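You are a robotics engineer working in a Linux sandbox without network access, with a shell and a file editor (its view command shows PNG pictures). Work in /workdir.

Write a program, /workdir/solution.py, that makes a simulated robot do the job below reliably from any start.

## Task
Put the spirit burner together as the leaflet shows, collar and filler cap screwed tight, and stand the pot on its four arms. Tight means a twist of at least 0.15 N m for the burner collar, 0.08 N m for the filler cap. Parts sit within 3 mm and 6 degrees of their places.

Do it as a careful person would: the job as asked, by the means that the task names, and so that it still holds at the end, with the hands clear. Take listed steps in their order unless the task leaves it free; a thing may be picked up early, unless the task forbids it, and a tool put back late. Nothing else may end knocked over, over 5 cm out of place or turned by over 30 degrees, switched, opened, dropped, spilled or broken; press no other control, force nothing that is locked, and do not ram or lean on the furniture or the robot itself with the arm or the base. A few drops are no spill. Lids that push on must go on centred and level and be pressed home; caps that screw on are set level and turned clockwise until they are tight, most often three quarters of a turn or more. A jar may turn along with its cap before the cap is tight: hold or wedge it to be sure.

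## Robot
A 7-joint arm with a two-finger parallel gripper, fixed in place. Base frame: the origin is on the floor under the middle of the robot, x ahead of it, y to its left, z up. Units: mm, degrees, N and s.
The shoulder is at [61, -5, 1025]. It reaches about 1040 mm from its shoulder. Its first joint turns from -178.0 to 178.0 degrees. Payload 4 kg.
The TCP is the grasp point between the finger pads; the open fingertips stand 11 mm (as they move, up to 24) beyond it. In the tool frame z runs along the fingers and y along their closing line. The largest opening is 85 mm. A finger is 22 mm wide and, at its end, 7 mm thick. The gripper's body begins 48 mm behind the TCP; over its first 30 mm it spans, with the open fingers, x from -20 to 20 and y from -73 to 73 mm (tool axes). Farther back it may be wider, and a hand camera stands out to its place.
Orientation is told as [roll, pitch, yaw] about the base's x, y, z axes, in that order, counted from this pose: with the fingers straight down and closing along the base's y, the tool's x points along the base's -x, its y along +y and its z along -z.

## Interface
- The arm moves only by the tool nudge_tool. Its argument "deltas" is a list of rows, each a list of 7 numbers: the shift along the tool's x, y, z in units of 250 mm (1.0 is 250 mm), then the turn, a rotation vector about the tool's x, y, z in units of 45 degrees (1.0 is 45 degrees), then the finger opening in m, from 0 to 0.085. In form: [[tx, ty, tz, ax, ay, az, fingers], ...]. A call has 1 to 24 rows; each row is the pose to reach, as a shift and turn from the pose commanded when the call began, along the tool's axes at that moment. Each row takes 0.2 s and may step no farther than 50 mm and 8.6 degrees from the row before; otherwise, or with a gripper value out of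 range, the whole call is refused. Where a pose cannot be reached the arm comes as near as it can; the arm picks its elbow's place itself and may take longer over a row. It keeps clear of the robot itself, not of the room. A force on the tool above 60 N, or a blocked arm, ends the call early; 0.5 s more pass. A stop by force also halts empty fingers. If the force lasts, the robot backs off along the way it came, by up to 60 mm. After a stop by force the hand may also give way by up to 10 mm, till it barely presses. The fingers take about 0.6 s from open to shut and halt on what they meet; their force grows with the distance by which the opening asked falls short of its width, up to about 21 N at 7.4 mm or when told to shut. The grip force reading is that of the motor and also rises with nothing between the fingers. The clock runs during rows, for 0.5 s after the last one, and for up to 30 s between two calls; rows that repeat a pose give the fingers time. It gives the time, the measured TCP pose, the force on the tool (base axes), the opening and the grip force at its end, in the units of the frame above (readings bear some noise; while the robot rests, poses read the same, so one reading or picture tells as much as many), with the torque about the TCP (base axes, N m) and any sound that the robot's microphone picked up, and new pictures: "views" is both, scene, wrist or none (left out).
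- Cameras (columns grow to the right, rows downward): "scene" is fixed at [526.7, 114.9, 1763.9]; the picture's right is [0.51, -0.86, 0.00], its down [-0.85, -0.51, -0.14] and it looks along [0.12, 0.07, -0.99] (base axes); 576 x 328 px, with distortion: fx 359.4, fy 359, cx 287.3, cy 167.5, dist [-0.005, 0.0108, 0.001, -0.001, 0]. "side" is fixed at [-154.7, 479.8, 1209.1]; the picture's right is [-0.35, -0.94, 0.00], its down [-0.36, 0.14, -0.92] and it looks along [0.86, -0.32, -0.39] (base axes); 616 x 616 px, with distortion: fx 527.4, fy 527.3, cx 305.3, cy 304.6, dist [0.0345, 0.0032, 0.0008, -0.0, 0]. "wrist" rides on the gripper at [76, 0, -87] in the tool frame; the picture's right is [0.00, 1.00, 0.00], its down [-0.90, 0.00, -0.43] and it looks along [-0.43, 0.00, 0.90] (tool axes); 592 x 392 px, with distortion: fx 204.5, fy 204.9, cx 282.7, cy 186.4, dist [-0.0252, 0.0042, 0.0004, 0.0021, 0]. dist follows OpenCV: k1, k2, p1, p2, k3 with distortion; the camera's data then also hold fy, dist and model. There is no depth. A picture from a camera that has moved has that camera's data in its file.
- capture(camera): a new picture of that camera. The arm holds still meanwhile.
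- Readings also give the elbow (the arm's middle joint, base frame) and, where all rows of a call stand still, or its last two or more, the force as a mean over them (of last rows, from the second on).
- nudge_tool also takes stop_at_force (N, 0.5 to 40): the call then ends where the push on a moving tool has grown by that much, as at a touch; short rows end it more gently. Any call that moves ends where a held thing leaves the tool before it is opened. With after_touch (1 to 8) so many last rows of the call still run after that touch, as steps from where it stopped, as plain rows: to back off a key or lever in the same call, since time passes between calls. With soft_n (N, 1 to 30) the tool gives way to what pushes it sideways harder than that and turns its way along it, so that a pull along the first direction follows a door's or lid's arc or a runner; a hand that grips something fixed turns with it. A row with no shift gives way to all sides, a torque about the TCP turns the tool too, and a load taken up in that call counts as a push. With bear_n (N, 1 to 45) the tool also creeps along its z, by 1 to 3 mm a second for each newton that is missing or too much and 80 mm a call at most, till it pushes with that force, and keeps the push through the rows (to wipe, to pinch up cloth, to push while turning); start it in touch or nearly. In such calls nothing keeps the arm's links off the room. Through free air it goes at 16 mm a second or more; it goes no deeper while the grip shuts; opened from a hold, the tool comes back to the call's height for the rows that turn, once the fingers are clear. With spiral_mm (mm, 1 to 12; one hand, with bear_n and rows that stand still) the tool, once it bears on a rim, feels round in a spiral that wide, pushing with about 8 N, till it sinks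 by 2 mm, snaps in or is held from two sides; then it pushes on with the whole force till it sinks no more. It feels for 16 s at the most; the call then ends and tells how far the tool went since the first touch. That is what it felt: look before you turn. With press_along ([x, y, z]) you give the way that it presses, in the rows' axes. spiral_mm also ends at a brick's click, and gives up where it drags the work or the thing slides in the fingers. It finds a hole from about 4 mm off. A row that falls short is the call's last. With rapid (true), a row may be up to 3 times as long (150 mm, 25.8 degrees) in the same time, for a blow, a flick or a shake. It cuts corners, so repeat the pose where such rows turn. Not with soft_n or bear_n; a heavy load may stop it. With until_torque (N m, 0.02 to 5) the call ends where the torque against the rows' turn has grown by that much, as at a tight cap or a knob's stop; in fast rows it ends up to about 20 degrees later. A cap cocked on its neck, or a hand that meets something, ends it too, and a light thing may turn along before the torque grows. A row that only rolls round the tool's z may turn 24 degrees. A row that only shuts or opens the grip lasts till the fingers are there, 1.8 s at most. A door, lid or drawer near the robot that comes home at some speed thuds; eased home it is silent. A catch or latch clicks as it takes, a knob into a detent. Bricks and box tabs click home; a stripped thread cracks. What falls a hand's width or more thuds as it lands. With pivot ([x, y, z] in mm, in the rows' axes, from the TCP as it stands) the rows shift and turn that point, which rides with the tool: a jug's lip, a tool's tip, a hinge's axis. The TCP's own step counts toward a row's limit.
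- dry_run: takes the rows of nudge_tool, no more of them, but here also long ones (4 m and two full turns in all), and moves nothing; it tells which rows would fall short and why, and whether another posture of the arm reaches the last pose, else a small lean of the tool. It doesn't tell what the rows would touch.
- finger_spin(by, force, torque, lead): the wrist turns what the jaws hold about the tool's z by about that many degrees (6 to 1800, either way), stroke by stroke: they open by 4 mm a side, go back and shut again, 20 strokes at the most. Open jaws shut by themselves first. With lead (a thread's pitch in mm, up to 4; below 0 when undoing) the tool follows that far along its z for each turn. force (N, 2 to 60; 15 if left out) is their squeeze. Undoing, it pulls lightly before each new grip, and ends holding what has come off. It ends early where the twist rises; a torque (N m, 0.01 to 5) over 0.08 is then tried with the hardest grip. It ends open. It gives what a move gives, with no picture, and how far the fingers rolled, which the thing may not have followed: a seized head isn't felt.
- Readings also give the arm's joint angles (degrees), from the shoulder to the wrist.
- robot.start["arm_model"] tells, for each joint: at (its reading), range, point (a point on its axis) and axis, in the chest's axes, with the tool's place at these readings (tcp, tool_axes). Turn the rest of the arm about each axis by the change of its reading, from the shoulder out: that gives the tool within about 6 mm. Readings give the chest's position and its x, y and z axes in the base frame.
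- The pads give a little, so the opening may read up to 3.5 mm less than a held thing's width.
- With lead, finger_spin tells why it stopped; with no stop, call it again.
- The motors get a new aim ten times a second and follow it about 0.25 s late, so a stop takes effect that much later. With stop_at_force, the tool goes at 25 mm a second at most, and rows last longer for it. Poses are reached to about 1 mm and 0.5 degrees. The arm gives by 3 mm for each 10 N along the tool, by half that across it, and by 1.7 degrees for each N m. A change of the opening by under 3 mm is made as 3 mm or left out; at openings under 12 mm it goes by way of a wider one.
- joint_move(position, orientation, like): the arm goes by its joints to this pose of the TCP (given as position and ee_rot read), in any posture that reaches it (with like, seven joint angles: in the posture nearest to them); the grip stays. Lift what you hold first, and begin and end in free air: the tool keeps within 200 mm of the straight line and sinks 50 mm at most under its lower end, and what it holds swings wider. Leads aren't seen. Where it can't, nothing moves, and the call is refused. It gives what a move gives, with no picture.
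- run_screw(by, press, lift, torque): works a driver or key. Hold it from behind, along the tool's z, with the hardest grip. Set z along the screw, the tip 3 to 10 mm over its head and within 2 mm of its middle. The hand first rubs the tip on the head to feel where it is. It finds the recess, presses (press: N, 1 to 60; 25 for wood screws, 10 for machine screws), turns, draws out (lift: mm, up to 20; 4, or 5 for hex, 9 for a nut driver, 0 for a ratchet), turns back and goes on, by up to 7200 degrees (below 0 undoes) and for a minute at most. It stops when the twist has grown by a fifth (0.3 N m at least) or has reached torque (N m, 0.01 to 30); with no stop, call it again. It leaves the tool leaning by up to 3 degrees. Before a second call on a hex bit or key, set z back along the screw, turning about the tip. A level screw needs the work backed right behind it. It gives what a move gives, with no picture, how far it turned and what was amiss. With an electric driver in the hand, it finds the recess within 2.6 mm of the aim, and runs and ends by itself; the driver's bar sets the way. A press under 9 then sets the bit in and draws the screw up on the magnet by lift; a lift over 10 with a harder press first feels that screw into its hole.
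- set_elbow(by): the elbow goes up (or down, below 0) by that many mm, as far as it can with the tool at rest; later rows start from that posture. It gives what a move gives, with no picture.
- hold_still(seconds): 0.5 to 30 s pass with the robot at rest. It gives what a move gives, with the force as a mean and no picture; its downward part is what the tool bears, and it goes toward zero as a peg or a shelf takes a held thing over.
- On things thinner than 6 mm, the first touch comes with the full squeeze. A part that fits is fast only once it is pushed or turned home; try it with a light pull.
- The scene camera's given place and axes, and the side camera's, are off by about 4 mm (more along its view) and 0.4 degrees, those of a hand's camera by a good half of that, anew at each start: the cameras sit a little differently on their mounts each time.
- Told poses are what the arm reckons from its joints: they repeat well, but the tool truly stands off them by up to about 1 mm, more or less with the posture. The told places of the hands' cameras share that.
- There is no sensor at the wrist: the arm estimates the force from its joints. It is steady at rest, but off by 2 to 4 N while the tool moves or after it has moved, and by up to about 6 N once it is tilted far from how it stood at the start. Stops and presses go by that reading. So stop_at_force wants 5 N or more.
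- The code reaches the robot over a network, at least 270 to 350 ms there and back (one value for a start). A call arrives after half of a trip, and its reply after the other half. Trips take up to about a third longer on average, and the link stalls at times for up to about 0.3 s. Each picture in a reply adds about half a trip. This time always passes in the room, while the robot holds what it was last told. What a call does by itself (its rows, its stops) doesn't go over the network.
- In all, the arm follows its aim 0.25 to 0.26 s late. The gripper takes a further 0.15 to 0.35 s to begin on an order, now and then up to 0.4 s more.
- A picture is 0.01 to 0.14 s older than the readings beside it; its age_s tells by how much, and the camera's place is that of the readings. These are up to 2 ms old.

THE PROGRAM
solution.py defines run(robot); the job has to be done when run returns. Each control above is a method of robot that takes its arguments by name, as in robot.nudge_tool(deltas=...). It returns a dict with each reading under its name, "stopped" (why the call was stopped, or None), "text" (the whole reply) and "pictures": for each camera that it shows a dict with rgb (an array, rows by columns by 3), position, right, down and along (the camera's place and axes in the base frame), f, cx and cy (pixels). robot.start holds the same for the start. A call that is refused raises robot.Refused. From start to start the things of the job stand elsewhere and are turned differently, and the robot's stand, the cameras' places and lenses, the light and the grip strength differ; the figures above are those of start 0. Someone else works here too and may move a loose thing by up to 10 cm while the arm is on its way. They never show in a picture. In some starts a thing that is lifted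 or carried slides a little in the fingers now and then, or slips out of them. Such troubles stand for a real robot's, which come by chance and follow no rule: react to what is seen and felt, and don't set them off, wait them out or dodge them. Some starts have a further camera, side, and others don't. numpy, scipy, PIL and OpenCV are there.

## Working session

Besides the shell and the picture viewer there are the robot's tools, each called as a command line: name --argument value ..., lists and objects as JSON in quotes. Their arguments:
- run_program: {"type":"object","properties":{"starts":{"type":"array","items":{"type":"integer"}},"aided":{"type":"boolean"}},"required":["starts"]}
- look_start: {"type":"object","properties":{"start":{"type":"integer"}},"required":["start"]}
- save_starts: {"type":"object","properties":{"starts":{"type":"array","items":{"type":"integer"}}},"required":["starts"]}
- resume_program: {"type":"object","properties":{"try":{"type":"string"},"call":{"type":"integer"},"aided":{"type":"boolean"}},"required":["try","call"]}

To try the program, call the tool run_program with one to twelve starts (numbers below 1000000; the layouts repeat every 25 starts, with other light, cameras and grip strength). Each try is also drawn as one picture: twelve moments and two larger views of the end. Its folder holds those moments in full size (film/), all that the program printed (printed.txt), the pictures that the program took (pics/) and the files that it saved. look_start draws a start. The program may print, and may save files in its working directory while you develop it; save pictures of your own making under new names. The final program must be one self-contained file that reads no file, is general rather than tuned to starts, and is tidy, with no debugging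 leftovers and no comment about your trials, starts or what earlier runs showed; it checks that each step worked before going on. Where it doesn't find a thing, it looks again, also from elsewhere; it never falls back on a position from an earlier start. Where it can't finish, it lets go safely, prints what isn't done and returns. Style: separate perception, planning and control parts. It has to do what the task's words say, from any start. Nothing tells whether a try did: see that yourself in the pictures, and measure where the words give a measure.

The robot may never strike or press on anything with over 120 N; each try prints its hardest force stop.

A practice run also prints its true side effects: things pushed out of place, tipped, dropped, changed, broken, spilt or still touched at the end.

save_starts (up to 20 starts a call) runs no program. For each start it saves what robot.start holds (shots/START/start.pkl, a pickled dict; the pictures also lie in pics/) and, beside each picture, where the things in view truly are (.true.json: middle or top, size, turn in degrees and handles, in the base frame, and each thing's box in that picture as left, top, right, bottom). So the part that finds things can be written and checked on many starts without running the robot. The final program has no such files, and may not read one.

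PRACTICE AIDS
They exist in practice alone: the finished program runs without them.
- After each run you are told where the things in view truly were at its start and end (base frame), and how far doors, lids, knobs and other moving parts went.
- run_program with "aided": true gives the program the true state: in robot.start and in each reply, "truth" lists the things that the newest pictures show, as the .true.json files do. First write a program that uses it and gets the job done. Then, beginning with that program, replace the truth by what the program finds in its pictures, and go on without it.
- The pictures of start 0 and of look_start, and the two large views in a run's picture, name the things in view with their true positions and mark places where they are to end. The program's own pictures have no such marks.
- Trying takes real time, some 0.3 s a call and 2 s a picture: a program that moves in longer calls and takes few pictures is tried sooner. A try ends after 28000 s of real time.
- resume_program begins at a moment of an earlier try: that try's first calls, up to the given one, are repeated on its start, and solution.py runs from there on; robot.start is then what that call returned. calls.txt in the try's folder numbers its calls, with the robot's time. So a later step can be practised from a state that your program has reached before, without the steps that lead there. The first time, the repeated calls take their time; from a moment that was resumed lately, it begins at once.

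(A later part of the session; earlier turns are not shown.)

```bash
cd /workdir; wc src/*; cat src/1_geometry.py src/2_catalogue.py src/3_views.py
```

```text
  274  1218 10023 src/1_geometry.py
  181  1430  9251 src/2_catalogue.py
  211  1214 10099 src/3_views.py
  399  2501 20267 src/4_finding.py
  429  2912 22687 src/5_planning.py
  106   446  4531 src/7_control.py
  424  2101 20280 src/8_job.py
 2024 11822 97138 total
"""Puts the spirit burner together and stands the pot on it.

Parts: geometry, catalogue (what the things look like), perception, planning, control and the job.
Units are mm, degrees, N and N m; places are in the robot's base frame unless said otherwise.
"""
import collections
import contextlib
import functools
import itertools
from dataclasses import dataclass, field, replace

import cv2
import numpy as np
from scipy.spatial.transform import Rotation

# ======================================================================================
# Geometry
# ======================================================================================

X, Y, Z = np.eye(3)


def turn(vector):
    """The rotation matrix of a rotation vector."""
    return cv2.Rodrigues(np.radians(np.asarray(vector, float)))[0]


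def turn_vector(matrix):
    return Rotation.from_matrix(matrix).as_rotvec(degrees=True)


def turn_between(a, b):
    """The rotation vector of the shortest turn from direction a to direction b."""
    axis = np.cross(a, b)
    if norm(axis) < 1e-9:
        return np.zeros(3) if a @ b > 0 else 180 * unit(np.cross(a, X if abs(a[0]) < 0.9 else Y))
    return unit(axis) * angle_between(a, b)


def angle_between(a, b):
    return np.degrees(np.arctan2(norm(np.cross(a, b)), a @ b))


def norm(vectors):
    return np.linalg.norm(vectors, axis=-1)


def unit(vectors):
    return vectors / np.maximum(norm(vectors), 1e-12)[..., None]


def wrap(angle):
    return (angle + 180) % 360 - 180


def bearing(vector):
    return np.degrees(np.arctan2(vector[1], vector[0]))


def direction(angle):
    return np.array([np.cos(np.radians(angle)), np.sin(np.radians(angle)), 0])


def at_height(point, z):
    return np.array([point[0], point[1], z], float)


class Pose:
    """A rigid placement: position p and rotation matrix R."""

    def __init__(self, p=(0, 0, 0), R=np.eye(3)):
        self.p = np.array(p, float)
        self.R = R

    def __matmul__(self, other):
        return Pose(self.p + self.R @ other.p, self.R @ other.R)

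    def inverse(self):
        return Pose(-self.p @ self.R, self.R.T)

    def shifted(self, shift):
        return Pose(self.p + shift, self.R)

    def turned(self, vector, centre):
        matrix = turn(vector)
        return Pose(centre + matrix @ (self.p - centre), matrix @ self.R)

    def to_outer(self, points):
        return np.asarray(points) @ self.R.T + self.p

    def to_inner(self, points):
        return (np.asarray(points) - self.p) @ self.R

    @property
    def axis(self):
        return self.R[:, 2]

    @property
    def yaw(self):
        return bearing(self.R[:, 0])

    @property
    def tilt(self):
        return angle_between(self.axis, Z)


def upright(p, yaw=0):
    return Pose(p, turn(Z * yaw))


def along(start, end, spacing):
    """Evenly spread points between two ends."""
    count = int(np.clip(norm(end - start) / spacing, 2, 60))
    return start + (np.arange(count)[:, None] + 0.5) / count * (end - start)


class Lathe:
    """A turned solid. The (radius, height) profile runs up its outside and down its bore."""

    def __init__(self, profile, smooth=(), pose=Pose()):
        self.pose = pose
        profile = np.array(profile, float)
        walls = np.c_[profile[:-1], profile[1:]]
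        level = walls[:, 1] == walls[:, 3]
        self.flats, self.walls = walls[level], walls[~level]
        self.outer_walls = self.walls[self.walls[:, 3] > self.walls[:, 1]]
        points, tangents, corners = [], [], []
        for index, (r, z) in enumerate(profile):
            angles = np.linspace(0, 2 * np.pi, int(np.clip(3 * r, 24, 140)), endpoint=False)
            circle = np.c_[np.cos(angles), np.sin(angles), 0 * angles]
            corners.append(circle * r + Z * z)
            if r > 0 and index not in smooth:
                points.append(corners[-1])
                tangents.append(np.cross(Z, circle))
        self.rims = np.vstack(points), np.vstack(tangents)
        self.corners = np.vstack(corners)

    def edges(self, eye):
        """Points and tangents of the rims, and of the outline as seen from the eye."""
        points, tangents = [self.rims[0]], [self.rims[1]]
        for r0, z0, r1, z1 in self.outer_walls:
            cosine = (r0 + (r1 - r0) / (z1 - z0) * (eye[2] - z0)) / max(norm(eye[:2]), 1e-6)
            if z1 - z0 > 2.5 and abs(cosine) < 1:
                for side in (-1, 1):
                    out = direction(bearing(eye) + side * np.degrees(np.arccos(cosine)))
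                    start, end = out * r0 + Z * z0, out * r1 + Z * z1
                    points.append(along(start, end, 1.5))
                    tangents.append(np.tile(unit(end - start), (len(points[-1]), 1)))
        return np.vstack(points), np.vstack(tangents)

    def depth(self, eye, rays):
        """How far each ray runs before it meets the solid."""
        dx, dy, dz = rays.T[:, :, None]
        with np.errstate(all="ignore"):
            r0, z0, r1, _ = self.flats.T
            t = (z0 - eye[2]) / dz
            r = np.hypot(eye[0] + t * dx, eye[1] + t * dy)
            hits = [np.where(((r - r0) * (r - r1) <= 0) & (t > 0), t, np.inf)]
            r0, z0, r1, z1 = self.walls.T
            slope = (r1 - r0) / (z1 - z0)
            radius = r0 + slope * (eye[2] - z0)
            a = dx ** 2 + dy ** 2 - (slope * dz) ** 2
            b = eye[0] * dx + eye[1] * dy - radius * slope * dz
            root = np.sqrt(b * b - a * (eye[:2] @ eye[:2] - radius ** 2) - 1e-4)
            for t in ((-b - root) / a, (-b + root) / a):
                z = eye[2] + t * dz
                hits.append(np.where(((z - z0) * (z - z1) <= 0) & (t > 0), t, np.inf))
        return np.hstack(hits).min(1)

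    def distance(self, points):
        """Signed distance to the solid, its bore counting as filled."""
        r, z = norm(points[:, :2])[:, None], points[:, 2:]
        r0, z0, r1, z1 = self.outer_walls.T
        out = r - r0 - (r1 - r0) * np.clip((z - z0) / (z1 - z0), 0, 1)
        beyond = np.maximum(z0 - z, z - z1)
        return np.where((out > 0) & (beyond > 0), np.hypot(out, beyond), np.maximum(out, beyond)).min(1)


class Prism:
    """A convex (x, z) outline drawn out along y. One that is not solid is a mere drawing."""

    def __init__(self, outline, half_width, pose=Pose(), solid=True):
        self.pose, self.solid = pose, solid
        outline = cv2.convexHull(np.array(outline, np.float32))[:, 0].astype(float)
        ring = np.insert(outline, 1, 0, axis=1)
        sides = np.roll(ring, -1, 0) - ring
        normals = unit(np.cross(Y, sides))
        self.normals = np.vstack([normals, Y, -Y])
        self.offsets = np.r_[(normals * ring).sum(1), half_width, half_width]
        half = Y * half_width
        self.corners = np.vstack([ring - half, ring + half])
        self.lines = [line for a, b in zip(ring, ring + sides)
                      for line in ((a - half, b - half), (a + half, b + half), (a - half, a + half))]

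    def rims(self):
        points = [along(start, end, 2) for start, end in self.lines]
        return np.vstack(points), np.vstack([np.tile(unit(p[1] - p[0]), (len(p), 1)) for p in points])

    def edges(self, eye):
        return self.rims

    def depth(self, eye, rays):
        slopes = rays @ self.normals.T
        with np.errstate(all="ignore"):
            t = (self.offsets - 0.02 - self.normals @ eye) / slopes
        enter = np.where(slopes < 0, t, -np.inf).max(1)
        leave = np.where(slopes >= 0, t, np.inf).min(1)
        return np.where(self.solid & (enter < leave) & (enter > 0), enter, np.inf)

    def distance(self, points):
        return (points @ self.normals.T - self.offsets).max(1)


def block(x0, x1, half_width, z0, z1, pose=Pose(), solid=True):
    return Prism([(x0, z0), (x1, z0), (x1, z1), (x0, z1)], half_width, pose, solid)


class Shape:
    """Some solids that together make one thing."""

    def __init__(self, *solids):
        self.solids = solids
        self.corners = np.vstack([s.pose.to_outer(s.corners) for s in solids])
        self.middle = (self.corners.min(0) + self.corners.max(0)) / 2
        self.radius = norm(self.corners - self.middle).max()
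        self.heart = (solids[0].corners.min(0) + solids[0].corners.max(0)) / 2

    def skin(self):
        """Points spread over the shape."""
        return np.vstack([self.edges(1000 * side)[0][::3] for side in (X, Y)])

    def edges(self, eye):
        found = [(s.pose, *s.edges(s.pose.to_inner(eye))) for s in self.solids]
        return (np.vstack([pose.to_outer(points) for pose, points, _ in found]),
                np.vstack([tangents @ pose.R.T for pose, _, tangents in found]))

    def depth(self, eye, rays):
        return np.min([s.depth(s.pose.to_inner(eye), rays @ s.pose.R) for s in self.solids], axis=0)

    def distance(self, points):
        return np.min([s.distance(s.pose.to_inner(points)) for s in self.solids], axis=0)


@dataclass(eq=False)
class Body:
    """A shape at a pose."""
    shape: Shape
    pose: Pose

    @property
    def middle(self):
        return self.pose.to_outer(self.shape.middle)

    @property
    def corners(self):
        return self.pose.to_outer(self.shape.corners)

    def hides(self, eye, points):
        """Which of the points lie behind this body as seen from the eye."""
        eye, points = self.pose.to_inner(eye), self.pose.to_inner(points)
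        lengths, rays = norm(points - eye), unit(points - eye)
        hidden = norm(np.cross(rays, self.shape.middle - eye)) < self.shape.radius
        if hidden.any():
            hidden[hidden] = self.shape.depth(eye, rays[hidden]) < lengths[hidden] - 0.4
        return hidden

    def gap(self, points, limit):
        """The least distance from the points to this body, up to a limit."""
        near = points[norm(points - self.middle) < self.shape.radius + limit]
        return min(limit, self.shape.distance(self.pose.to_inner(near)).min()) if len(near) else limit


# ======================================================================================
# Catalogue: the things of the job and the robot's hand. Each thing's origin is at its foot.
# ======================================================================================

PEG = np.array([43.0, 0, 0])
FILLER = np.array([0, -43.0, 0])
SOCKET_BEARINGS = (45, 135, 225, 315)
SOCKET_RADIUS = 66.0
BOARD_HALF = np.array([270.0, 150.0])
BOARD_THICKNESS = 12.0
TANK_RADIUS = 81.2
TANK_TOP = 34.0
THREAD_LEAD = 1.5
THREAD_DEPTH = 4.4

TANK = Shape(
    Lathe([(82, 0), (TANK_RADIUS, 7.2), (55, 2), (55, 31), (54, 32), (25.4, 32.4), (23.4, 37), (10.4, 37),
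           (9.7, 47.7), (7.4, 47.9), (7.4, 10), (0, 10)], smooth=(0, 3, 10)),
    Lathe([(5.8, 32), (5.2, 43), (3.4, 43.2), (0, 43.2)], pose=Pose(FILLER)),
    Lathe([(6.5, 32), (6.5, 41), (5.1, 46), (0, 46)], smooth=(1,), pose=Pose(PEG)),
    *[block(56.6, 75.3, 5.3, 2, 36, upright((0, 0, 0), b)) for b in SOCKET_BEARINGS],
    *[block(58.5, 73.5, 3.5, 10, 36, upright((0, 0, 0), b), solid=False) for b in SOCKET_BEARINGS])
WICK = Shape(Lathe([(0, 0), (6, 0), (6, 42), (5.3, 42), (5.3, 49), (4.3, 50), (0, 50)], smooth=(4,)))
WICK_END = Shape(Lathe([(0, 42), (5.3, 42), (5.3, 50), (0, 50)]))
SEAL = Shape(Lathe([(6.5, 0), (10.5, 0), (10.5, 4), (6.5, 4), (6.5, 0)], smooth=(4,)))
COLLAR = Shape(Lathe([(11, 0), (16, 0), (16, 18), (6.4, 18), (6.4, 14), (11, 14), (11, 0)], smooth=(5, 6)))
CROWN = Shape(Lathe([(6.6, 0), (13.4, 0), (13.5, 13), (6.6, 9), (6.6, 0)], smooth=(4,)))
CAP = Shape(Lathe([(6.5, 0), (10.5, 0), (10.5, 19), (10, 19.6), (0, 19.6)], smooth=(2,)))
GUARD = Shape(Lathe([(0, 0), (29, 0), (29, 38), (25.8, 38), (25.8, 0.1), (0, 0.1)], smooth=(4,)))
SNUFFER = Shape(Lathe([(8.5, 0), (10.2, 0), (10.2, 18), (3.5, 27), (3.5, 30), (6.6, 30), (6.6, 38), (5.5, 40),
                       (0, 40)], smooth=(3, 4, 6)))
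POT_ARM = Shape(block(-5.9, 5.9, 1.9, 0, 63.5), Prism([(-5.9, 63.5), (5.9, 63.5), (45.9, 68.7), (45.9, 75), (-5.9, 75)], 1.9))
POT = Shape(
    Lathe([(0, 0), (29.5, 0), (31, 4), (24.7, 47.5), (26.3, 64), (27.8, 66), (25.5, 66.2), (23.7, 47.5), (29, 2), (0, 2)],
          smooth=(1, 3, 4, 7, 8)),
    Lathe([(2.9, 0), (2.9, 21), (5.8, 21), (5.8, 82), (0, 82)], smooth=(0,), pose=Pose((24, 0, 49.8), turn(Y * 70.8))))
POT_MOUTH = Shape(Lathe([(0, 66), (25.5, 66), (25.5, 66.3), (0, 66.3)]))
WICK_BLOCK = Shape(block(-18, 18, 18, 0, 20))
RACK = Shape(block(-72, 72, 22, 0, 25))
BOARD = Shape(block(-BOARD_HALF[0], BOARD_HALF[0], BOARD_HALF[1], -BOARD_THICKNESS, 0))


def likely(*margins):
    return np.clip(0.5 + np.min(margins, axis=0) / 0.15, 0, 1)


# How well a pixel fits a colour, from its redness r, yellowness y and brightness v: logarithms, 0 for the board.
COLOURS = {
    "red": lambda r, y, v: likely(r - 0.42, 0.25 * r + 0.1 - y),
    "copper": lambda r, y, v: likely(r - 0.35 * y - 0.2, y - 0.25 * r - 0.06),
    "brass": lambda r, y, v: likely(y - r - 0.28, r + 0.1),
    "wood": lambda r, y, v: likely(r - 0.1, 0.42 - r, y - 0.15, 0.28 + r - y),
    "grey": lambda r, y, v: likely(0.12 - abs(r), 0.15 - abs(y), v + 0.6, 0.35 - v),
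    "dark": lambda r, y, v: likely(0.17 - abs(r), 0.22 - abs(y), (-0.36 - v) / 2),
    "white": lambda r, y, v: likely(0.2 - abs(r), 0.35 - abs(y), (v - 0.25) / 2),
    "steel": lambda r, y, v: likely(0.17 - abs(r), 0.25 - abs(y), (abs(v) - 0.25) / 2),
}


def attitudes(*tilts, about=Y):
    """Rotations that tilt a thing and then turn it round the vertical, from pairs of a tilt and a count."""
    return [turn(Z * 360 * k / count) @ turn(about * tilt) for tilt, count in tilts for k in range(count)]


ANY_TILT = attitudes((0, 1), (30, 8), (60, 12), (92, 16), (120, 12), (150, 8), (180, 1))
ON_EDGE = [attitude @ turn(Y * pitch) for pitch in range(0, 360, 20)
           for attitude in attitudes((0, 18), (30, 15), (-30, 15), (60, 9), (-60, 9), about=X)]


@dataclass(eq=False)
class Hold:
    """A way to grip a part: the pads press on a line through a centre, from any of some closing directions."""
    closings: list
    line: np.ndarray
    centre: np.ndarray
    length: float
    width: float
    depth: float
    plate: bool = False


def by_side(low, high, tips, width, closings=range(0, 360, 15)):
    """A hold on the side between two heights, best with the fingertips at a third."""
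    middle = (low + high) / 2
    return Hold([direction(c) for c in closings], Z, Z * middle, high - low, width, middle - tips)


def by_ends(height, diameter):
    return Hold([Z, -Z], -X, Z * height / 2, diameter, height, diameter / 4)


@dataclass(eq=False)
class Thing:
    """A loose thing. A part has a seat in the tank's frame; on its way down it may catch at two heights, its rims.
    It topples from the tilt tipping; a part without one stands only in a holder."""
    name: str
    shape: Shape
    colour: str
    holds: tuple = ()
    seat: Pose = None
    rims: tuple = ()
    torque: float = 0
    keyed: bool = False
    reversible: bool = False
    tipping: float = 0
    blank: Shape = None
    attitudes: list = field(default_factory=lambda: ANY_TILT)


TUBE = Thing("wick tube", WICK, "steel", (by_side(22, 42, 35.5, 12), by_ends(50, 12)), Pose(Z * 14), (48, 48))
ARM_HOLDS = (
    by_side(51, 75, 53, 4, (90, 270)), Hold([X, -X], Z, Z * 48, 20, 12, 8, plate=True),
    by_side(28, 52, 30, 4, (90, 270)), Hold([X, -X], Z, Z * 28, 20, 12, 8, plate=True),
    Hold([Y, -Y], X, X * 30 + Z * 71, 24, 4, 10), Hold([Z, -Z], X, X * 30 + Z * 70, 20, 10, 8, plate=True),
    by_side(2, 26, 4, 4, (90, 270)), Hold([X, -X], Z, Z * 8, 16, 12, 8, plate=True),
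    Hold([X, -X], Z, X * 20 + Z * 72, 6, 51.8, 10, plate=True), Hold([Z, -Z], X, Z * 37.5, 12, 75, 6, plate=True))
ARMS = [Thing(f"pot arm {number}", POT_ARM, "dark", ARM_HOLDS,
              upright(direction(socket) * SOCKET_RADIUS + Z * 14, socket + 180), (36, 36), keyed=True,
              attitudes=attitudes((90, 24), (-90, 24), about=X))
        for number, socket in enumerate(SOCKET_BEARINGS, 1)]
PARTS = [
    TUBE,
    Thing("fibre seal", SEAL, "red", (by_side(0, 4, 0.8, 21),), Pose(Z * 48), (64, 56), reversible=True, tipping=79),
    Thing("burner collar", COLLAR, "brass", (by_side(0, 18, 7, 31.5), by_ends(18, 32)), Pose(Z * 38), (64, 48),
          torque=0.24, tipping=60),
    Thing("flame crown", CROWN, "dark", (by_side(0, 13, 3, 27), by_ends(13, 26)), Pose(Z * 56), (64, 64), tipping=60),
    Thing("filler cap", CAP, "red", (by_side(0, 19.6, 8, 21), by_ends(19.6, 21)), Pose(FILLER + Z * 32.6), (44, 43),
          torque=0.14, tipping=46),
    Thing("wind guard", GUARD, "steel", (by_side(10, 38, 24, 58), by_ends(38, 58)), Pose(Z * 32), (70, 37),
          reversible=True, tipping=55),
    Thing("copper snuffer", SNUFFER, "copper", (by_side(0, 18, 8, 21), by_ends(40, 12)), Pose(PEG + Z * 32), (47, 46),
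          tipping=30),
    *ARMS,
    Thing("pot", POT, "copper", (by_side(34, 66, 34, 55), by_side(8, 32, 10, 61), by_side(62, 66, 56, 55)),
          Pose(Z * 88), (96, 96), keyed=True, tipping=40, blank=POT_MOUTH,
          attitudes=attitudes((0, 72)) + attitudes((95, 30), (-95, 30), about=X)),
]
# Each holder with the parts that it may hold, and its slots.
HOLDERS = {
    Thing("arm rack", RACK, "wood", rims=(25, 25), keyed=True, attitudes=attitudes((0, 36))[:18]):
        (ARMS, [[upright((x, 0, 5), yaw) @ Pose(R=turn(Y * 2)) for yaw in (90, -90)] for x in (-57, -19, 19, 57)]),
    Thing("wick block", WICK_BLOCK, "wood", rims=(20, 20), keyed=True, attitudes=attitudes((0, 24))[:6]):
        ([TUBE], [[Pose(Z * 5)]]),
}

FULL_OPENING = 85.0
PAD_HALF_WIDTH = 11.0
PAD_LENGTH = 37.5
UPPER_ARM, FOREARM, WRIST_LENGTH = 420.8, 314.4, 309.5
SHOULDER = np.array([60.0, 0, 1025])
CAMERA_MOUNT = Pose((75.7, 0, -87), turn(Y * -25.53) @ turn(Z * 90))
FINGER_FRAMES = [upright((0, 0, 0), side) for side in (90, -90)]
HAND_BODY = (
    block(35, 80, 46, -172, -143), block(-55, -30, 17, -127, -88),
    Prism([(66, -88), (88, -78), (98, -103), (76, -115), (35, -128), (35, -118)], 14),
    Lathe([(0, -355), *[(46, z) for z in range(-355, -190, 20)], (42, -170), (38, -140), (38, -110), (0, -110)]))


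def tip_reach(opening):
    """How far the fingertips stand beyond the TCP."""
    return np.interp(opening, (0, 12, 21, 32, 45, 60, 72, 85), (24, 24, 23.8, 23.1, 21.5, 18.6, 15.5, 11.1))


def pads(opening):
    tip = tip_reach(opening)
    half = [(PAD_HALF_WIDTH, tip - PAD_LENGTH), (PAD_HALF_WIDTH, tip - 3.7), (PAD_HALF_WIDTH - 2.5, tip)]
    outline = [(side * x, z) for x, z in half for side in (1, -1)]
    return [Prism(outline, 3.35, Pose(Y * side * (opening / 2 + 3.45))) for side in (1, -1)]


@functools.cache
def fingers(opening):
    """The pads, the links that carry them and the palm."""
    tip, y = tip_reach(opening), opening / 2
    links = [([(y + 7, tip - 4), (y + 12, tip - 7), (y + 14, tip - 36), (y + 7, tip - 38)], 8),
             ([(y + 2, tip - 39), (y + 14, tip - 32), (y + 32, tip - 46), (69, -66), (69, -96), (y + 2, tip - 50)], 14),
             ([(y + 2, tip - 40), (y + 12, tip - 37), (y + 15, tip - 46), (19, -82), (6, -74)], 20)]
    return Shape(*pads(opening), *[Prism(*link, frame) for link in links for frame in FINGER_FRAMES],
                 block(-34, 34, 42, -105, -64))


# ======================================================================================
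# Perception: pictures, and fitting shapes to their edges
# ======================================================================================

BOARD_GREY = 128
FIXED = 1e-3
SLIDING = (20, 20, FIXED, FIXED, FIXED, FIXED)
STANDING = (20, 20, FIXED, FIXED, FIXED, 20)
LEVEL = (20, 20, 20, FIXED, FIXED, 20)
FREE = (20, 20, 20, 30, 30, 30)


class Mount:
    """Where the hand's camera sits on the tool, and the gains that make the board read a mid grey."""

    def __init__(self):
        self.pose = CAMERA_MOUNT
        self.gains = np.ones(3)


class View:
    """A picture with its camera: a fixed one, or the hand's if the tool's pose is given."""

    def __init__(self, picture, mount=None, tool=None, opening=None):
        self.rgb = np.asarray(picture["rgb"])[..., :3]
        self.focal = np.array([picture["f"], picture.get("fy", picture["f"])])
        self.centre = np.array([picture["cx"], picture["cy"]])
        self.distortion = np.array(picture.get("dist", np.zeros(5)), float)
        self.tool, self.opening, self.mount = tool, opening, mount or Mount()
        if tool is None:
            axes = np.transpose([picture["right"], picture["down"], picture["along"]])
            self.mount.pose = Pose(picture["position"], Rotation.from_matrix(axes).as_matrix())
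        self.hand = [] if tool is None else [Body(fingers(round(opening)), tool)]

    @property
    def camera(self):
        return self.mount.pose if self.tool is None else self.tool @ self.mount.pose

    def raw(self):
        return self.rgb.astype(np.float32)

    def colours(self, pixels):
        """The balanced colours at an array of pixels."""
        grid = pixels.reshape(len(pixels), -1, 2).astype(np.float32)
        found = cv2.remap(self.raw, grid, None, cv2.INTER_CUBIC, borderMode=cv2.BORDER_REPLICATE)
        return found.reshape(*pixels.shape[:-1], 3) * self.mount.gains

    def likeness(self, colour, pixels):
        """How well the picture fits a colour at an array of pixels."""
        logs = np.log((np.maximum(self.colours(pixels), 0) + 8) / (BOARD_GREY + 8))
        return COLOURS[colour](logs[..., 0] - logs[..., 1], logs[..., 1] - logs[..., 2], logs.max(-1))

    def uncovered(self, bodies, pixels):
        """1 at the pixels that are in the picture and show neither the hand nor one of the bodies, else 0."""
        mask = np.ones(self.rgb.shape[:2], np.uint8)
        for body in (*self.hand, *bodies):
            for solid in body.shape.solids:
                outline = cv2.convexHull(self.project((body.pose @ solid.pose).to_outer(solid.corners)).astype(np.int32))
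                cv2.fillConvexPoly(mask, outline, 0)
        return cv2.remap(cv2.erode(mask, None), pixels.astype(np.float32), None, cv2.INTER_NEAREST)

    def project(self, points):
        seen = self.camera.to_inner(points)
        x, y = np.clip(seen[..., :2] / np.maximum(seen[..., 2:], 1e-3), -3, 3).T
        k1, k2, p1, p2, k3 = self.distortion
        r = x * x + y * y
        radial = 1 + r * (k1 + r * (k2 + r * k3))
        bent = np.array([x * radial + 2 * p1 * x * y + p2 * (r + 2 * x * x),
                         y * radial + 2 * p2 * x * y + p1 * (r + 2 * y * y)])
        return bent.T * self.focal + self.centre

    def rays(self, pixels):
        flat = ((np.asarray(pixels, float) - self.centre) / self.focal).reshape(-1, 1, 2)
        straight = cv2.undistortPoints(flat, np.eye(3), self.distortion)[:, 0]
        return unit(np.c_[straight, np.ones(len(straight))]) @ self.camera.R.T

    def on_level(self, pixels, z):
        """Where the pixels' rays meet the level z."""
        eye, rays = self.camera.p, self.rays(pixels)
        return eye + rays * ((z - eye[2]) / np.minimum(rays[:, 2], -0.05))[:, None]

    def contains(self, pixels, margin=4):
        return ((pixels > margin) & (pixels < np.array(self.rgb.shape[1::-1]) - 1 - margin)).all(-1)

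    def scale(self, point):
        """Pixels for each mm at a point."""
        return self.focal[0] / max(self.camera.to_inner(point)[2], 1)


@dataclass
class Edges:
    """A body's visible edges in a view: points in its own frame, their pixels and the ways across them."""
    points: np.ndarray
    pixels: np.ndarray
    normals: np.ndarray


def visible_edges(view, body, others=()):
    eye = view.camera.p
    points, tangents = body.shape.edges(body.pose.to_inner(eye))
    places = body.pose.to_outer(points)
    seen = view.contains(view.project(places))
    for blocker in (body, *view.hand, *others):
        seen[seen] = ~blocker.hides(eye, places[seen])
    pixels = view.project(places[seen])
    ways = unit(view.project(places[seen] + 0.1 * tangents[seen] @ body.pose.R.T) - pixels)
    return Edges(points[seen], pixels, np.c_[ways[:, 1], -ways[:, 0]])


def nearest_steps(view, edges, reach):
    """The offsets in pixels to the likeliest colour step across each edge point, and how clear that step is."""
    if not len(edges.pixels):
        return np.zeros(0), np.zeros(0)
    offsets = np.arange(-reach - 1.25, reach + 1.3, 0.5)
    across = edges.pixels[:, None] + offsets[:, None] * edges.normals[:, None]
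    ways = edges.normals[:, None, ::-1] * (-1, 1)
    colours = sum(view.colours(across + k * ways) for k in (-1, 0, 1)) / 3
    steps = norm(colours[:, 3:] + colours[:, 2:-1] - colours[:, 1:-2] - colours[:, :-3]) / 2
    offsets = (offsets[3:] + offsets[:-3])[1:-1] / 2
    before, here, after = steps[:, :-2], steps[:, 1:-1], steps[:, 2:]
    likelihood = ((here >= before) & (here > after)) * np.sqrt(here) * np.exp(-(offsets / reach) ** 2 / 0.72)
    best = np.arange(len(steps)), likelihood.argmax(1)
    fraction = (before - after)[best] / np.minimum((before - 2 * here + after)[best], -1e-6)
    return offsets[best[1]] + np.clip(fraction, -1, 1) / 4, (likelihood[best] > 0) * np.clip((here[best] - 4) / 16, 0, 1)


def edge_equations(view, body, edges, targets):
    """The misses in pixels, and how they change with the body's pose and with the camera's mount."""
    places, camera = body.pose.to_outer(edges.points), view.camera
    seen = camera.to_inner(places)
    sideways = edges.normals * view.focal / seen[:, 2:]
    pull = np.c_[sideways, -(sideways * seen[:, :2]).sum(1) / seen[:, 2]] @ camera.R.T
    by_body = np.c_[pull, np.radians(np.cross(places - body.middle, pull))]
    tool = np.eye(3) if view.tool is None else view.tool.R
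    by_mount = -np.c_[pull @ tool, np.radians(np.cross(places - camera.p, pull)) @ tool]
    return ((view.project(places) - targets) * edges.normals).sum(1), by_body, by_mount


def fit(body, views, slack, reaches=(5, 4, 3, 2, 2), others=(), axes=np.eye(3), mount=None):
    """Moves a body till its edges lie on those in the views.

    slack tells how far it may well shift along and turn about the axes. With a mount, that is fitted too, and the
    finger pads, whose place on the tool is known, help with it.
    """
    frame = np.kron(np.eye(2), axes)
    stiffness = np.diag(np.r_[slack, [3 if mount else FIXED] * 3, [0.3 if mount else FIXED] * 3] ** -2.0)
    moved = np.zeros(12)
    sightings = [(view, body) for view in views]
    if mount:
        sightings += [(view, Body(Shape(*pads(view.opening)), view.tool)) for view in views[-2:]]
    for reach in reaches:
        matches = []
        for view, seen in sightings:
            edges = visible_edges(view, seen, others)
            offsets, weights = nearest_steps(view, edges, reach)
            matches.append((view, seen, edges, edges.pixels + offsets[:, None] * edges.normals, weights))
        for _ in range(3):
            matrix, vector = stiffness.copy(), -stiffness @ moved
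            for view, seen, edges, targets, weights in matches:
                misses, by_body, by_mount = edge_equations(view, seen, edges, targets)
                slopes = np.c_[by_body @ frame * (seen is body), by_mount]
                weighted = slopes.T * weights / (1 + (misses / max(0.4, reach / 4)) ** 2)
                matrix += weighted @ slopes
                vector -= weighted @ misses
            step = np.linalg.solve(matrix, vector)
            moved += step
            body.pose = body.pose.turned(axes @ step[3:6], body.middle).shifted(axes @ step[:3])
            if mount:
                mount.pose = mount.pose.turned(step[9:], mount.pose.p).shifted(step[6:9])
    return body


def edges_shown(body, views, others=()):
    """For each visible edge point of a body, how well the views show it, from 0 to 1."""
    steps = [nearest_steps(view, visible_edges(view, body, others), 2) for view in views]
    return np.concatenate([weights * np.exp(-(offsets / 1.2) ** 2) for offsets, weights in steps])


def edge_support(body, views, others=()):
    """The share of a body's visible edges that the views show."""
    shown = edges_shown(body, views, others)
    return shown.sum() / max(len(shown), 30)


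def colour_support(body, colour, views, others=()):
    """How well the views show a colour on what is to be seen of a body."""
    shown = []
    for view in views:
        eye, radius = view.camera.p, body.shape.radius
        facing = Pose(body.middle, turn(turn_between(Z, body.middle - eye)))
        rays = unit(facing.to_outer(grid(radius, radius, radius / 20)).reshape(-1, 3) - eye)
        depths = body.shape.depth(body.pose.to_inner(eye), rays @ body.pose.R)
        points = eye + (rays * depths[:, None])[depths < np.inf]
        seen = view.contains(view.project(points))
        for blocker in (*view.hand, *others):
            seen &= ~blocker.hides(eye, points)
        if seen.any():
            shown.extend(view.likeness(colour, view.project(points[seen])))
    return np.sum(shown) / max(len(shown), 30)


def best_shown(bodies, views, others=()):
    return max(bodies, key=lambda body: edge_support(body, views, others))


def swung(body, angles):
    """The body turned about its own axis by each of the angles."""
    return [Body(body.shape, body.pose @ upright(0 * Z, angle)) for angle in angles]
```

```bash
cd /workdir; cat src/4_finding.py
```

```text
# ======================================================================================
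# Perception: finding things
# ======================================================================================


@dataclass
class Berth:
    """Where a part is let down on a host: its pose there, and the first and last heights at which it may catch."""
    host: Body
    seat: Pose
    entry: float
    rim: float


class Bench:
    """What is known of the workplace: the board, the tank, the loose things and the parts on the tank."""

    def __init__(self):
        self.board = self.tank = None
        self.loose = {}
        self.stowed = set()
        self.seated = {}

    def things(self):
        return {**self.loose, **{part: Body(part.shape, self.tank.pose @ pose) for part, pose in self.seated.items()}}

    def bodies(self, without=None):
        return [self.tank, *[body for thing, body in self.things().items() if thing is not without]]

    def alike(self, thing):
        """The other bodies that have this thing's colour."""
        colours = ("steel", "dark") if thing.colour == "steel" else (thing.colour,)
        found = [body for other, body in self.things().items() if other is not thing and other.colour in colours]
        return found + [self.tank] * (thing.colour in ("brass", "wood"))

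    def seat(self, part):
        return Berth(self.tank, part.seat, *part.rims)

    def holder(self, part):
        """The body of the holder that a part stands in, if it does."""
        holders = [self.loose[holder] for holder, (parts, _) in HOLDERS.items() if part in parts and holder in self.loose]
        return holders[0] if holders and part in self.stowed else None

    def free_slots(self, part):
        """The berths in the holder that takes this kind of part."""
        taken = [self.loose[other].pose.p for other in self.stowed if other is not part]
        return [Berth(self.loose[holder], pose, *holder.rims)
                for holder, (parts, slots) in HOLDERS.items() if part in parts and holder in self.loose
                for slot in slots for pose in slot
                if all(norm(self.loose[holder].pose.to_outer(pose.p) - place) > 15 for place in taken)]

    @property
    def level(self):
        return self.board.pose.p[2]

    def beyond(self, points):
        """How far the points lie outside the board's edge."""
        return (np.abs(self.board.pose.to_inner(points)[..., :2]) - BOARD_HALF).max(-1)

    def over_tank(self, point):
        return norm(self.tank.pose.to_inner(point)[:2]) < TANK_RADIUS

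    def ground(self, points, margin=0):
        return self.level - BOARD_THICKNESS * (self.beyond(points) > margin)

    def unrest(self, thing, body):
        """How far a body is from lying at rest: sunk into the ground, or hovering clear of everything."""
        points = body.pose.to_outer(body.shape.skin)
        sunk = (self.ground(points, -4) - points[:, 2]).max()
        gaps = [other.gap(points, 30) for other in self.bodies(thing)]
        return max(sunk, min((points[:, 2] - self.ground(points, 4)).min(), *gaps))


def grid(half_x, half_y, cell):
    """Points of the plane z = 0, in rows along x."""
    x, y = np.meshgrid(*[np.arange(-(half // cell), half // cell + 1) * cell for half in (half_x, half_y)])
    return np.dstack([x, y, 0 * x])


def overhead(views, colour, points, covers=()):
    """How well a grid of points fits a colour: the mean of the views, where near ones count most."""
    total, weight = 0, 1e-12
    for view in views:
        pixels = view.project(points)
        nearness = view.uncovered((), pixels) / norm(points - view.camera.p) ** 4
        total = total + nearness * view.likeness(colour, pixels) * view.uncovered(covers, pixels)
        weight = weight + nearness
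    return (total / weight).astype(np.float32)


def ring_round(centre):
    """Points on the board just outside the tank."""
    return centre + (TANK_RADIUS + 14) * np.array([[direction(angle) for angle in range(0, 360, 4)]])


def spot_tank(view):
    """The tank's rough place: a round brass patch on plain grey, as far off as its size tells."""
    pixels = np.dstack(np.meshgrid(*map(np.arange, view.rgb.shape[1::-1])))
    brass = (view.likeness("brass", pixels) > 0.5).astype(np.uint8)
    brass = cv2.morphologyEx(cv2.morphologyEx(brass, cv2.MORPH_CLOSE, None), cv2.MORPH_OPEN, None)
    eye, best, found = view.camera.p, 0.55, None
    for contour in cv2.findContours(brass, cv2.RETR_EXTERNAL, cv2.CHAIN_APPROX_NONE)[0]:
        if cv2.contourArea(contour) < 600 or not view.contains(contour, 1).all():
            continue
        outline = view.on_level(contour[:, 0], eye[2] - 100)[:, :2].astype(np.float32)
        centre, radius = cv2.minEnclosingCircle(outline)
        roundness = cv2.contourArea(cv2.convexHull(outline)) / (np.pi * radius ** 2)
        place = eye + (np.r_[centre, eye[2] - 100] - eye) * TANK_RADIUS / radius - Z * 6
        disc = place + grid(55, 55, 4)
        ring = np.log(view.colours(view.project(ring_round(place)))[0].clip(0) + 8)
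        cast = np.median(ring, axis=0)
        plain = np.mean(np.ptp(ring - cast, axis=1) < 0.15) * (np.ptp(cast) < 0.45)
        score = roundness ** 2 * np.sqrt(plain * view.likeness("brass", view.project(disc)).mean())
        if score > best:
            best, found = score, place
    return found


def balance(view, place):
    """Sets the camera's gains by the board round the tank."""
    view.mount.gains = view.mount.gains * BOARD_GREY / np.median(view.colours(view.project(ring_round(place)))[0], axis=0)


def find_tank(place, views, mount=None):
    """The tank near a place: first its round body, then its sockets, then the peg and the filler neck."""
    tank = Body(Shape(TANK.solids[0]), Pose(place))
    fit(tank, views, LEVEL if mount else SLIDING, (14, 12, 10, 8, 6, 5, 4), mount=mount)
    for yaws in (range(0, 90, 3), range(0, 360, 90)):
        tank = best_shown(swung(Body(TANK, tank.pose), yaws), views)
        fit(tank, views, LEVEL if mount else STANDING, (8, 6, 5, 4, 3, 2, 2), mount=mount)
    return tank


def track_tank(pose, views, others):
    """The tank, which may have slid or turned somewhat from a pose."""
    centred = fit(Body(Shape(TANK.solids[0]), pose), views, SLIDING, (12, 9, 6, 4), others)
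    guesses = Body(TANK, pose), best_shown(swung(Body(TANK, centred.pose), range(-30, 31, 3)), views, others)
    return best_shown([fit(guess, views, STANDING, others=others) for guess in guesses], views, others)


def find_board(views, tank):
    """The grey rectangle that the tank stands on."""
    cell = 5
    points = tank.pose.p + grid(500, 500, cell)
    grey = overhead(views, "grey", points)
    window, best = grid(350, 350, cell), []
    for yaw in range(0, 180, 2):
        outside = (np.abs(upright(-Z, yaw).to_inner(window)[..., :2]) - BOARD_HALF).max(-1)
        kernel = np.select([outside < -25, outside < 0, outside < 25], [0.2, 1, -1]).astype(np.float32)
        scores = cv2.matchTemplate(grey - 0.5, kernel, cv2.TM_CCORR)
        _, score, _, (column, row) = cv2.minMaxLoc(scores)
        best.append((score, upright(points[row + len(window) // 2, column + len(window) // 2], yaw)))
    return fit(Body(BOARD, max(best, key=lambda entry: entry[0])[1]), views, STANDING, (8, 6, 4, 3), [tank])


def blobs(thing, views, bench, floor, height, size, surround):
    """The points of a floor over which, at a height, a patch of the thing's colour and of a size stands out from its
    surround; the clearest first."""
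    cell = norm(floor[0, 1, :2] - floor[0, 0, :2])
    likeness = overhead(views, thing.colour, floor + Z * height, bench.alike(thing))
    if thing.colour == "wood":
        likeness *= bench.beyond(floor) < -3
    narrow, wide = (cv2.GaussianBlur(likeness, (0, 0), spread / cell) for spread in (size, 3 * size))
    response = (narrow - surround * wide) * np.interp(bench.beyond(floor), (25, 90), (1, 0.3))
    peaks = (response == cv2.dilate(response, np.ones((9, 9)))) & (response > 0.01)
    return floor[peaks][np.argsort(-response[peaks])]


def spots(thing, views, bench):
    """The places where a thing may be, on the ground or on the burner, the likeliest first."""
    height, size = min(thing.shape.middle[2], 20), 0.45 * min(thing.shape.radius, 65)
    ground = bench.board.pose.to_outer(grid(*(BOARD_HALF + 90), 2))
    ground[..., 2] = bench.ground(ground)
    top = bench.tank.pose.to_outer(grid(120, 120, 2) + Z * TANK_TOP)
    # Of a standing tube it is the wick that stands out.
    sieves = [(height, size, 2), (48, 4, 1.5) if thing is TUBE else (height, size, 1)]
    ranked = [entry for sieve in sieves for entry in enumerate(blobs(thing, views, bench, ground, *sieve)[:5])]
    for floor in (top, top + Z * 20):
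        raised = [place for place in blobs(thing, views, bench, floor, *sieves[1]) if bench.over_tank(place)]
        ranked += enumerate(raised[:1], 1)
    places = []
    for _, place in sorted(ranked, key=lambda entry: entry[0]):
        if all(norm(place - other) > 8 for other in places):
            places.append(place)
    return [place + Z * height for place in places[:9]]


class Patch:
    """A square of one view round a place, for laying a thing's outline over its colour."""

    HALF = 20

    def __init__(self, view, thing, place, shifts, covers):
        self.eye, self.blank = view.camera.p, thing.blank
        cell = thing.shape.radius / (self.HALF - 5)
        frame = Pose(place, turn(turn_between(Z, place - self.eye)))
        margin = int(norm(shifts).max() / cell) + 1
        points = frame.to_outer(grid(self.HALF + margin, self.HALF + margin, 1) * cell)
        pixels = view.project(points)
        self.known = view.uncovered(covers, pixels).astype(np.float32)
        self.likeness = (view.likeness(thing.colour, pixels) * self.known).astype(np.float32)
        self.rays = unit(points[margin:-margin, margin:-margin] - self.eye)
        self.offsets = ((shifts @ frame.R)[None, :, :2] / cell + margin).astype(np.float32)

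    def overlap(self, body):
        """For each shift of the body, what its outline shares with the colour, and what the two cover together."""
        sight = body.pose.to_inner(self.eye), self.rays.reshape(-1, 3) @ body.pose.R
        inside = body.shape.depth(*sight) < (self.blank.depth(*sight) if self.blank else np.inf)
        inside = inside.reshape(self.rays.shape[:2]).astype(np.float32)
        border = cv2.dilate(inside, None, iterations=5) - inside
        shared = cv2.matchTemplate(self.likeness, inside, cv2.TM_CCORR)
        seen = cv2.matchTemplate(0.2 + 0.8 * self.known, inside, cv2.TM_CCORR)
        joint = seen + cv2.matchTemplate(self.likeness, border, cv2.TM_CCORR)
        return np.array([cv2.remap(table, self.offsets, None, cv2.INTER_LINEAR)[0] for table in (shared, joint)])


def sketches(thing, place, views, bench):
    """The thing in its attitudes, each shifted to where it best covers its colour, with that share; best first."""
    step = 1.2 + thing.shape.radius / 15
    shifts = np.array(list(itertools.product(range(-6, 7), repeat=3))) * step
    patches = [Patch(view, thing, place, shifts, bench.alike(thing)) for view in views]
    ground = bench.ground(place + shifts, -8) - shifts[:, 2]

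    def sketch(attitude):
        body = Body(thing.shape, Pose(place - attitude @ thing.shape.heart, attitude))
        shared, joint = sum(patch.overlap(body) for patch in patches)
        sunk = ground - body.corners[:, 2].min()
        shares = shared / joint - 0.03 * np.maximum(sunk - step, 0) - 0.002 * np.maximum(-sunk - BOARD_THICKNESS, 0)
        body.pose = body.pose.shifted(shifts[shares.argmax()])
        return shares.max(), body

    def ranked(entries):
        return sorted(entries, key=lambda entry: -entry[0])

    found = ranked(map(sketch, thing.attitudes))
    if thing in ARMS:
        found = ranked(found + list(map(sketch, ON_EDGE)))[:12]
        for angle in (12, -12, 6, -6):
            found = [ranked([entry, *[sketch(turn(axis * angle) @ entry[1].pose.R) for axis in (X, Y, Z)]])[0] for entry in found]
    return ranked(found)


def traces(thing, place, views, bench):
    """The thing lying on the ground in all directions, each shifted to where the views show most of its edges; best
    first. This serves for bare steel, which mirrors the board."""
    shifts = grid(36, 36, 2.4).reshape(-1, 3)

    def steps(view, body):
        edges = visible_edges(view, body)
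        if not len(edges.pixels):
            return np.zeros((len(shifts), 1))
        pixels = edges.pixels[::4] + (view.project(body.middle + shifts) - view.project(body.middle))[:, None]
        across, lengthwise = (norm(view.colours(pixels + way) - view.colours(pixels - way))
                              for way in (1.3 * edges.normals[::4], edges.normals[::4, ::-1] * (-1.3, 1.3)))
        return np.clip((across - lengthwise) / 25, -0.3, 1) * view.uncovered(bench.bodies(thing), pixels)

    found = []
    for attitude in attitudes((90, 36))[:18]:
        body = Body(thing.shape, Pose(place - attitude @ thing.shape.heart, attitude))
        body.pose = body.pose.shifted(Z * (bench.ground(place) - body.corners[:, 2].min()))
        scores = np.hstack([steps(view, body) for view in views]).mean(1)
        found.append((scores.max(), Body(thing.shape, body.pose.shifted(shifts[scores.argmax()]))))
    return [body for _, body in sorted(found, key=lambda entry: -entry[0])]


def wick_up(body, views):
    """The tube's body, turned end for end if the views show the wick at its other end."""
    poses = body.pose, body.pose.turned(body.pose.R[:, 0] * 180, body.middle)
    return Body(body.shape, max(poses, key=lambda pose: colour_support(Body(WICK_END, pose), "white", views)))


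def recognise(thing, place, views, bench):
    """The thing near a place as it lies there, with how well its colour and its edges agree with the views."""
    others = [bench.board, *bench.bodies(thing)]
    ranked = sketches(thing, place, views, bench)
    finalists = ranked[:8] + [entry for entry in ranked[8:] if entry[1].pose.tilt % 180 < 1 and not thing.keyed]
    if thing.colour == "steel":
        finalists += [(0.9 * ranked[0][0], body) for body in traces(thing, place, views, bench)[:3]]
    results = []
    for share, body in finalists:
        fit(body, views, LEVEL if thing in HOLDERS else FREE, (6, 4, 3, 2), others)
        share -= 0.05 * max(0, bench.unrest(thing, body) - 4)
        results.append((share, body, edges_shown(body, views, others)))
    count = max(len(shown) for _, _, shown in results) + 1
    share, body, _ = max(results, key=lambda entry: entry[0] + 2 * (entry[2] - 0.45).sum() / count)
    if thing is TUBE:
        body = wick_up(body, views)
    settle(thing, body, views, bench)
    shown, unhidden = edges_shown(body, views, others), edges_shown(body, views)
    return body, share, shown.sum() / max(len(shown), len(unhidden) / 3, 30)


def settle(thing, body, views, bench):
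    """Refines a body's pose. One that is nearly level and nearly on the ground is taken to stand there."""
    others = [bench.board, *bench.bodies(thing)]
    fit(body, views, FREE, (3, 2, 2), others)
    if thing.reversible and body.pose.tilt > 90:
        body.pose = body.pose.turned(body.pose.R[:, 0] * 180, body.middle)
    if not thing.keyed:
        body.pose = Pose(body.pose.p, turn(Z * bearing(body.pose.axis)) @ turn(Y * body.pose.tilt))
    normal = body.pose.R[:, 1] if thing in ARMS else body.pose.axis
    level = [axis for axis in (Z, -Z) if angle_between(normal, axis) < 10]
    if level:
        standing = Body(body.shape, body.pose.turned(turn_between(normal, level[0]), body.middle))
        floating = standing.corners[:, 2].min() - bench.ground(body.middle)
        if abs(floating) < 4:
            body.pose = standing.pose.shifted(-Z * floating)
            fit(body, views, STANDING if thing.keyed else SLIDING, (3, 2, 2), others)


def still_shown(body, views):
    """How well the views show a body standing about where it stood."""
    return edge_support(fit(Body(body.shape, body.pose), views, STANDING), views)


def nearest_views(views, place, count=4):
    """The views that show a place from nearest."""
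    seeing = [view for view in views if view.uncovered((), view.project(place + grid(20, 20, 20))).all()]
    return sorted(seeing, key=lambda view: norm(view.camera.p - place))[:count]


def search(thing, views, bench, rejected=()):
    """The body that is likeliest to be this thing anywhere on or by the board, or None."""
    best, found = 0.6, None
    for place in spots(thing, views, bench):
        near = nearest_views(views, place)
        if not near:
            continue
        body, share, support = recognise(thing, place, near, bench)
        doubts = sum(norm(body.middle - other) < 20 for other in rejected) + (len(near) == 1)
        score = share + support - max(0, bench.beyond(body.middle) - 30) / 200 - 0.2 * doubts
        if score > best and not any(other.gap(body.pose.to_outer([thing.shape.heart]), 0) < -2 for other in bench.bodies(thing)):
            best, found = score, body
        if best > 1.3:
            break
    return found


def clarity(thing, body):
    """How plainly a thing can be expected to show. Bare steel that lies on its side mirrors the board."""
    return 0.72 if thing.colour == "steel" and 45 < body.pose.tilt < 135 else 1


def is_there(thing, body, views, others):
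    """Whether the views show a thing as this body, by its edges and its colour."""
    support = edge_support(body, views, others)
    return support > 0.42 and support + colour_support(body, thing.colour, views, others) > 0.72


def fit_stowed(part, pose, views, others):
    """A part that stands in a slot. A flat one counts as not leaning sideways: held so, it would jam."""
    slack = 3, 3, 0.3, FIXED if part.keyed else 1.5, 1.5, 1.5
    return fit(Body(part.shape, pose), views, slack, (4, 3, 2, 2), others, pose.R)


def occupant(part, holder, slot, views, bench):
    """The part as it stands in a holder's slot, or None if the slot is empty."""
    near = nearest_views(views, holder.pose.to_outer(slot[0].p), 5)
    others = bench.bodies(part)
    body = best_shown([fit_stowed(part, holder.pose @ pose, near, others) for pose in slot], near, others)
    return body if near and is_there(part, body, near, others) else None


def take_stock(views, bench, rejected):
    """Finds the holders and all parts that are not yet on the tank."""
    bench.loose, bench.stowed = {}, set()
    for thing, (parts, slots) in HOLDERS.items():
        holder = search(thing, views, bench)
        if holder is None:
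            continue
        bench.loose[thing] = holder
        wanted = [part for part in parts if part not in bench.seated]
        for slot in slots:
            body = occupant(wanted[0], holder, slot, views, bench) if wanted else None
            if body is not None:
                bench.stowed.add(wanted[0])
                bench.loose[wanted.pop(0)] = body
    for part in sorted(PARTS, key=lambda part: (part is TUBE or part in ARMS, -part.shape.radius)):
        if part not in bench.seated and part not in bench.loose:
            body = search(part, views, bench, rejected[part])
            if body is not None:
                bench.loose[part] = body


def slide(shape, held, view):
    """How far a gripped shape has slid down from its pose in the tool's frame: 0 unless the view clearly shows it."""
    def shown(drop):
        return edge_support(Body(shape, (view.tool @ held).shifted(-Z * drop)), [view]) + 0.15 * (drop == 0)

    return max([0, *range(2, 13)], key=shown)


def off_seat(part, views, bench):
    """A part as it is seen about its seat: the body, how far and how much turned it is from there, and how well it shows."""
    others, seat = bench.bodies(part), Body(part.shape, bench.tank.pose @ part.seat)
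    body = fit(Body(part.shape, seat.pose), views, (4, 4, 6, 3, 3, FIXED), others=others)
    if part.keyed:
        body = fit(best_shown(swung(body, range(-12, 13)), views, others), views, (4, 4, 6, 3, 3, 3), others=others)
    return body, body.middle - seat.middle, norm(turn_vector(body.pose.R @ seat.pose.R.T)), edge_support(body, views, others)
```

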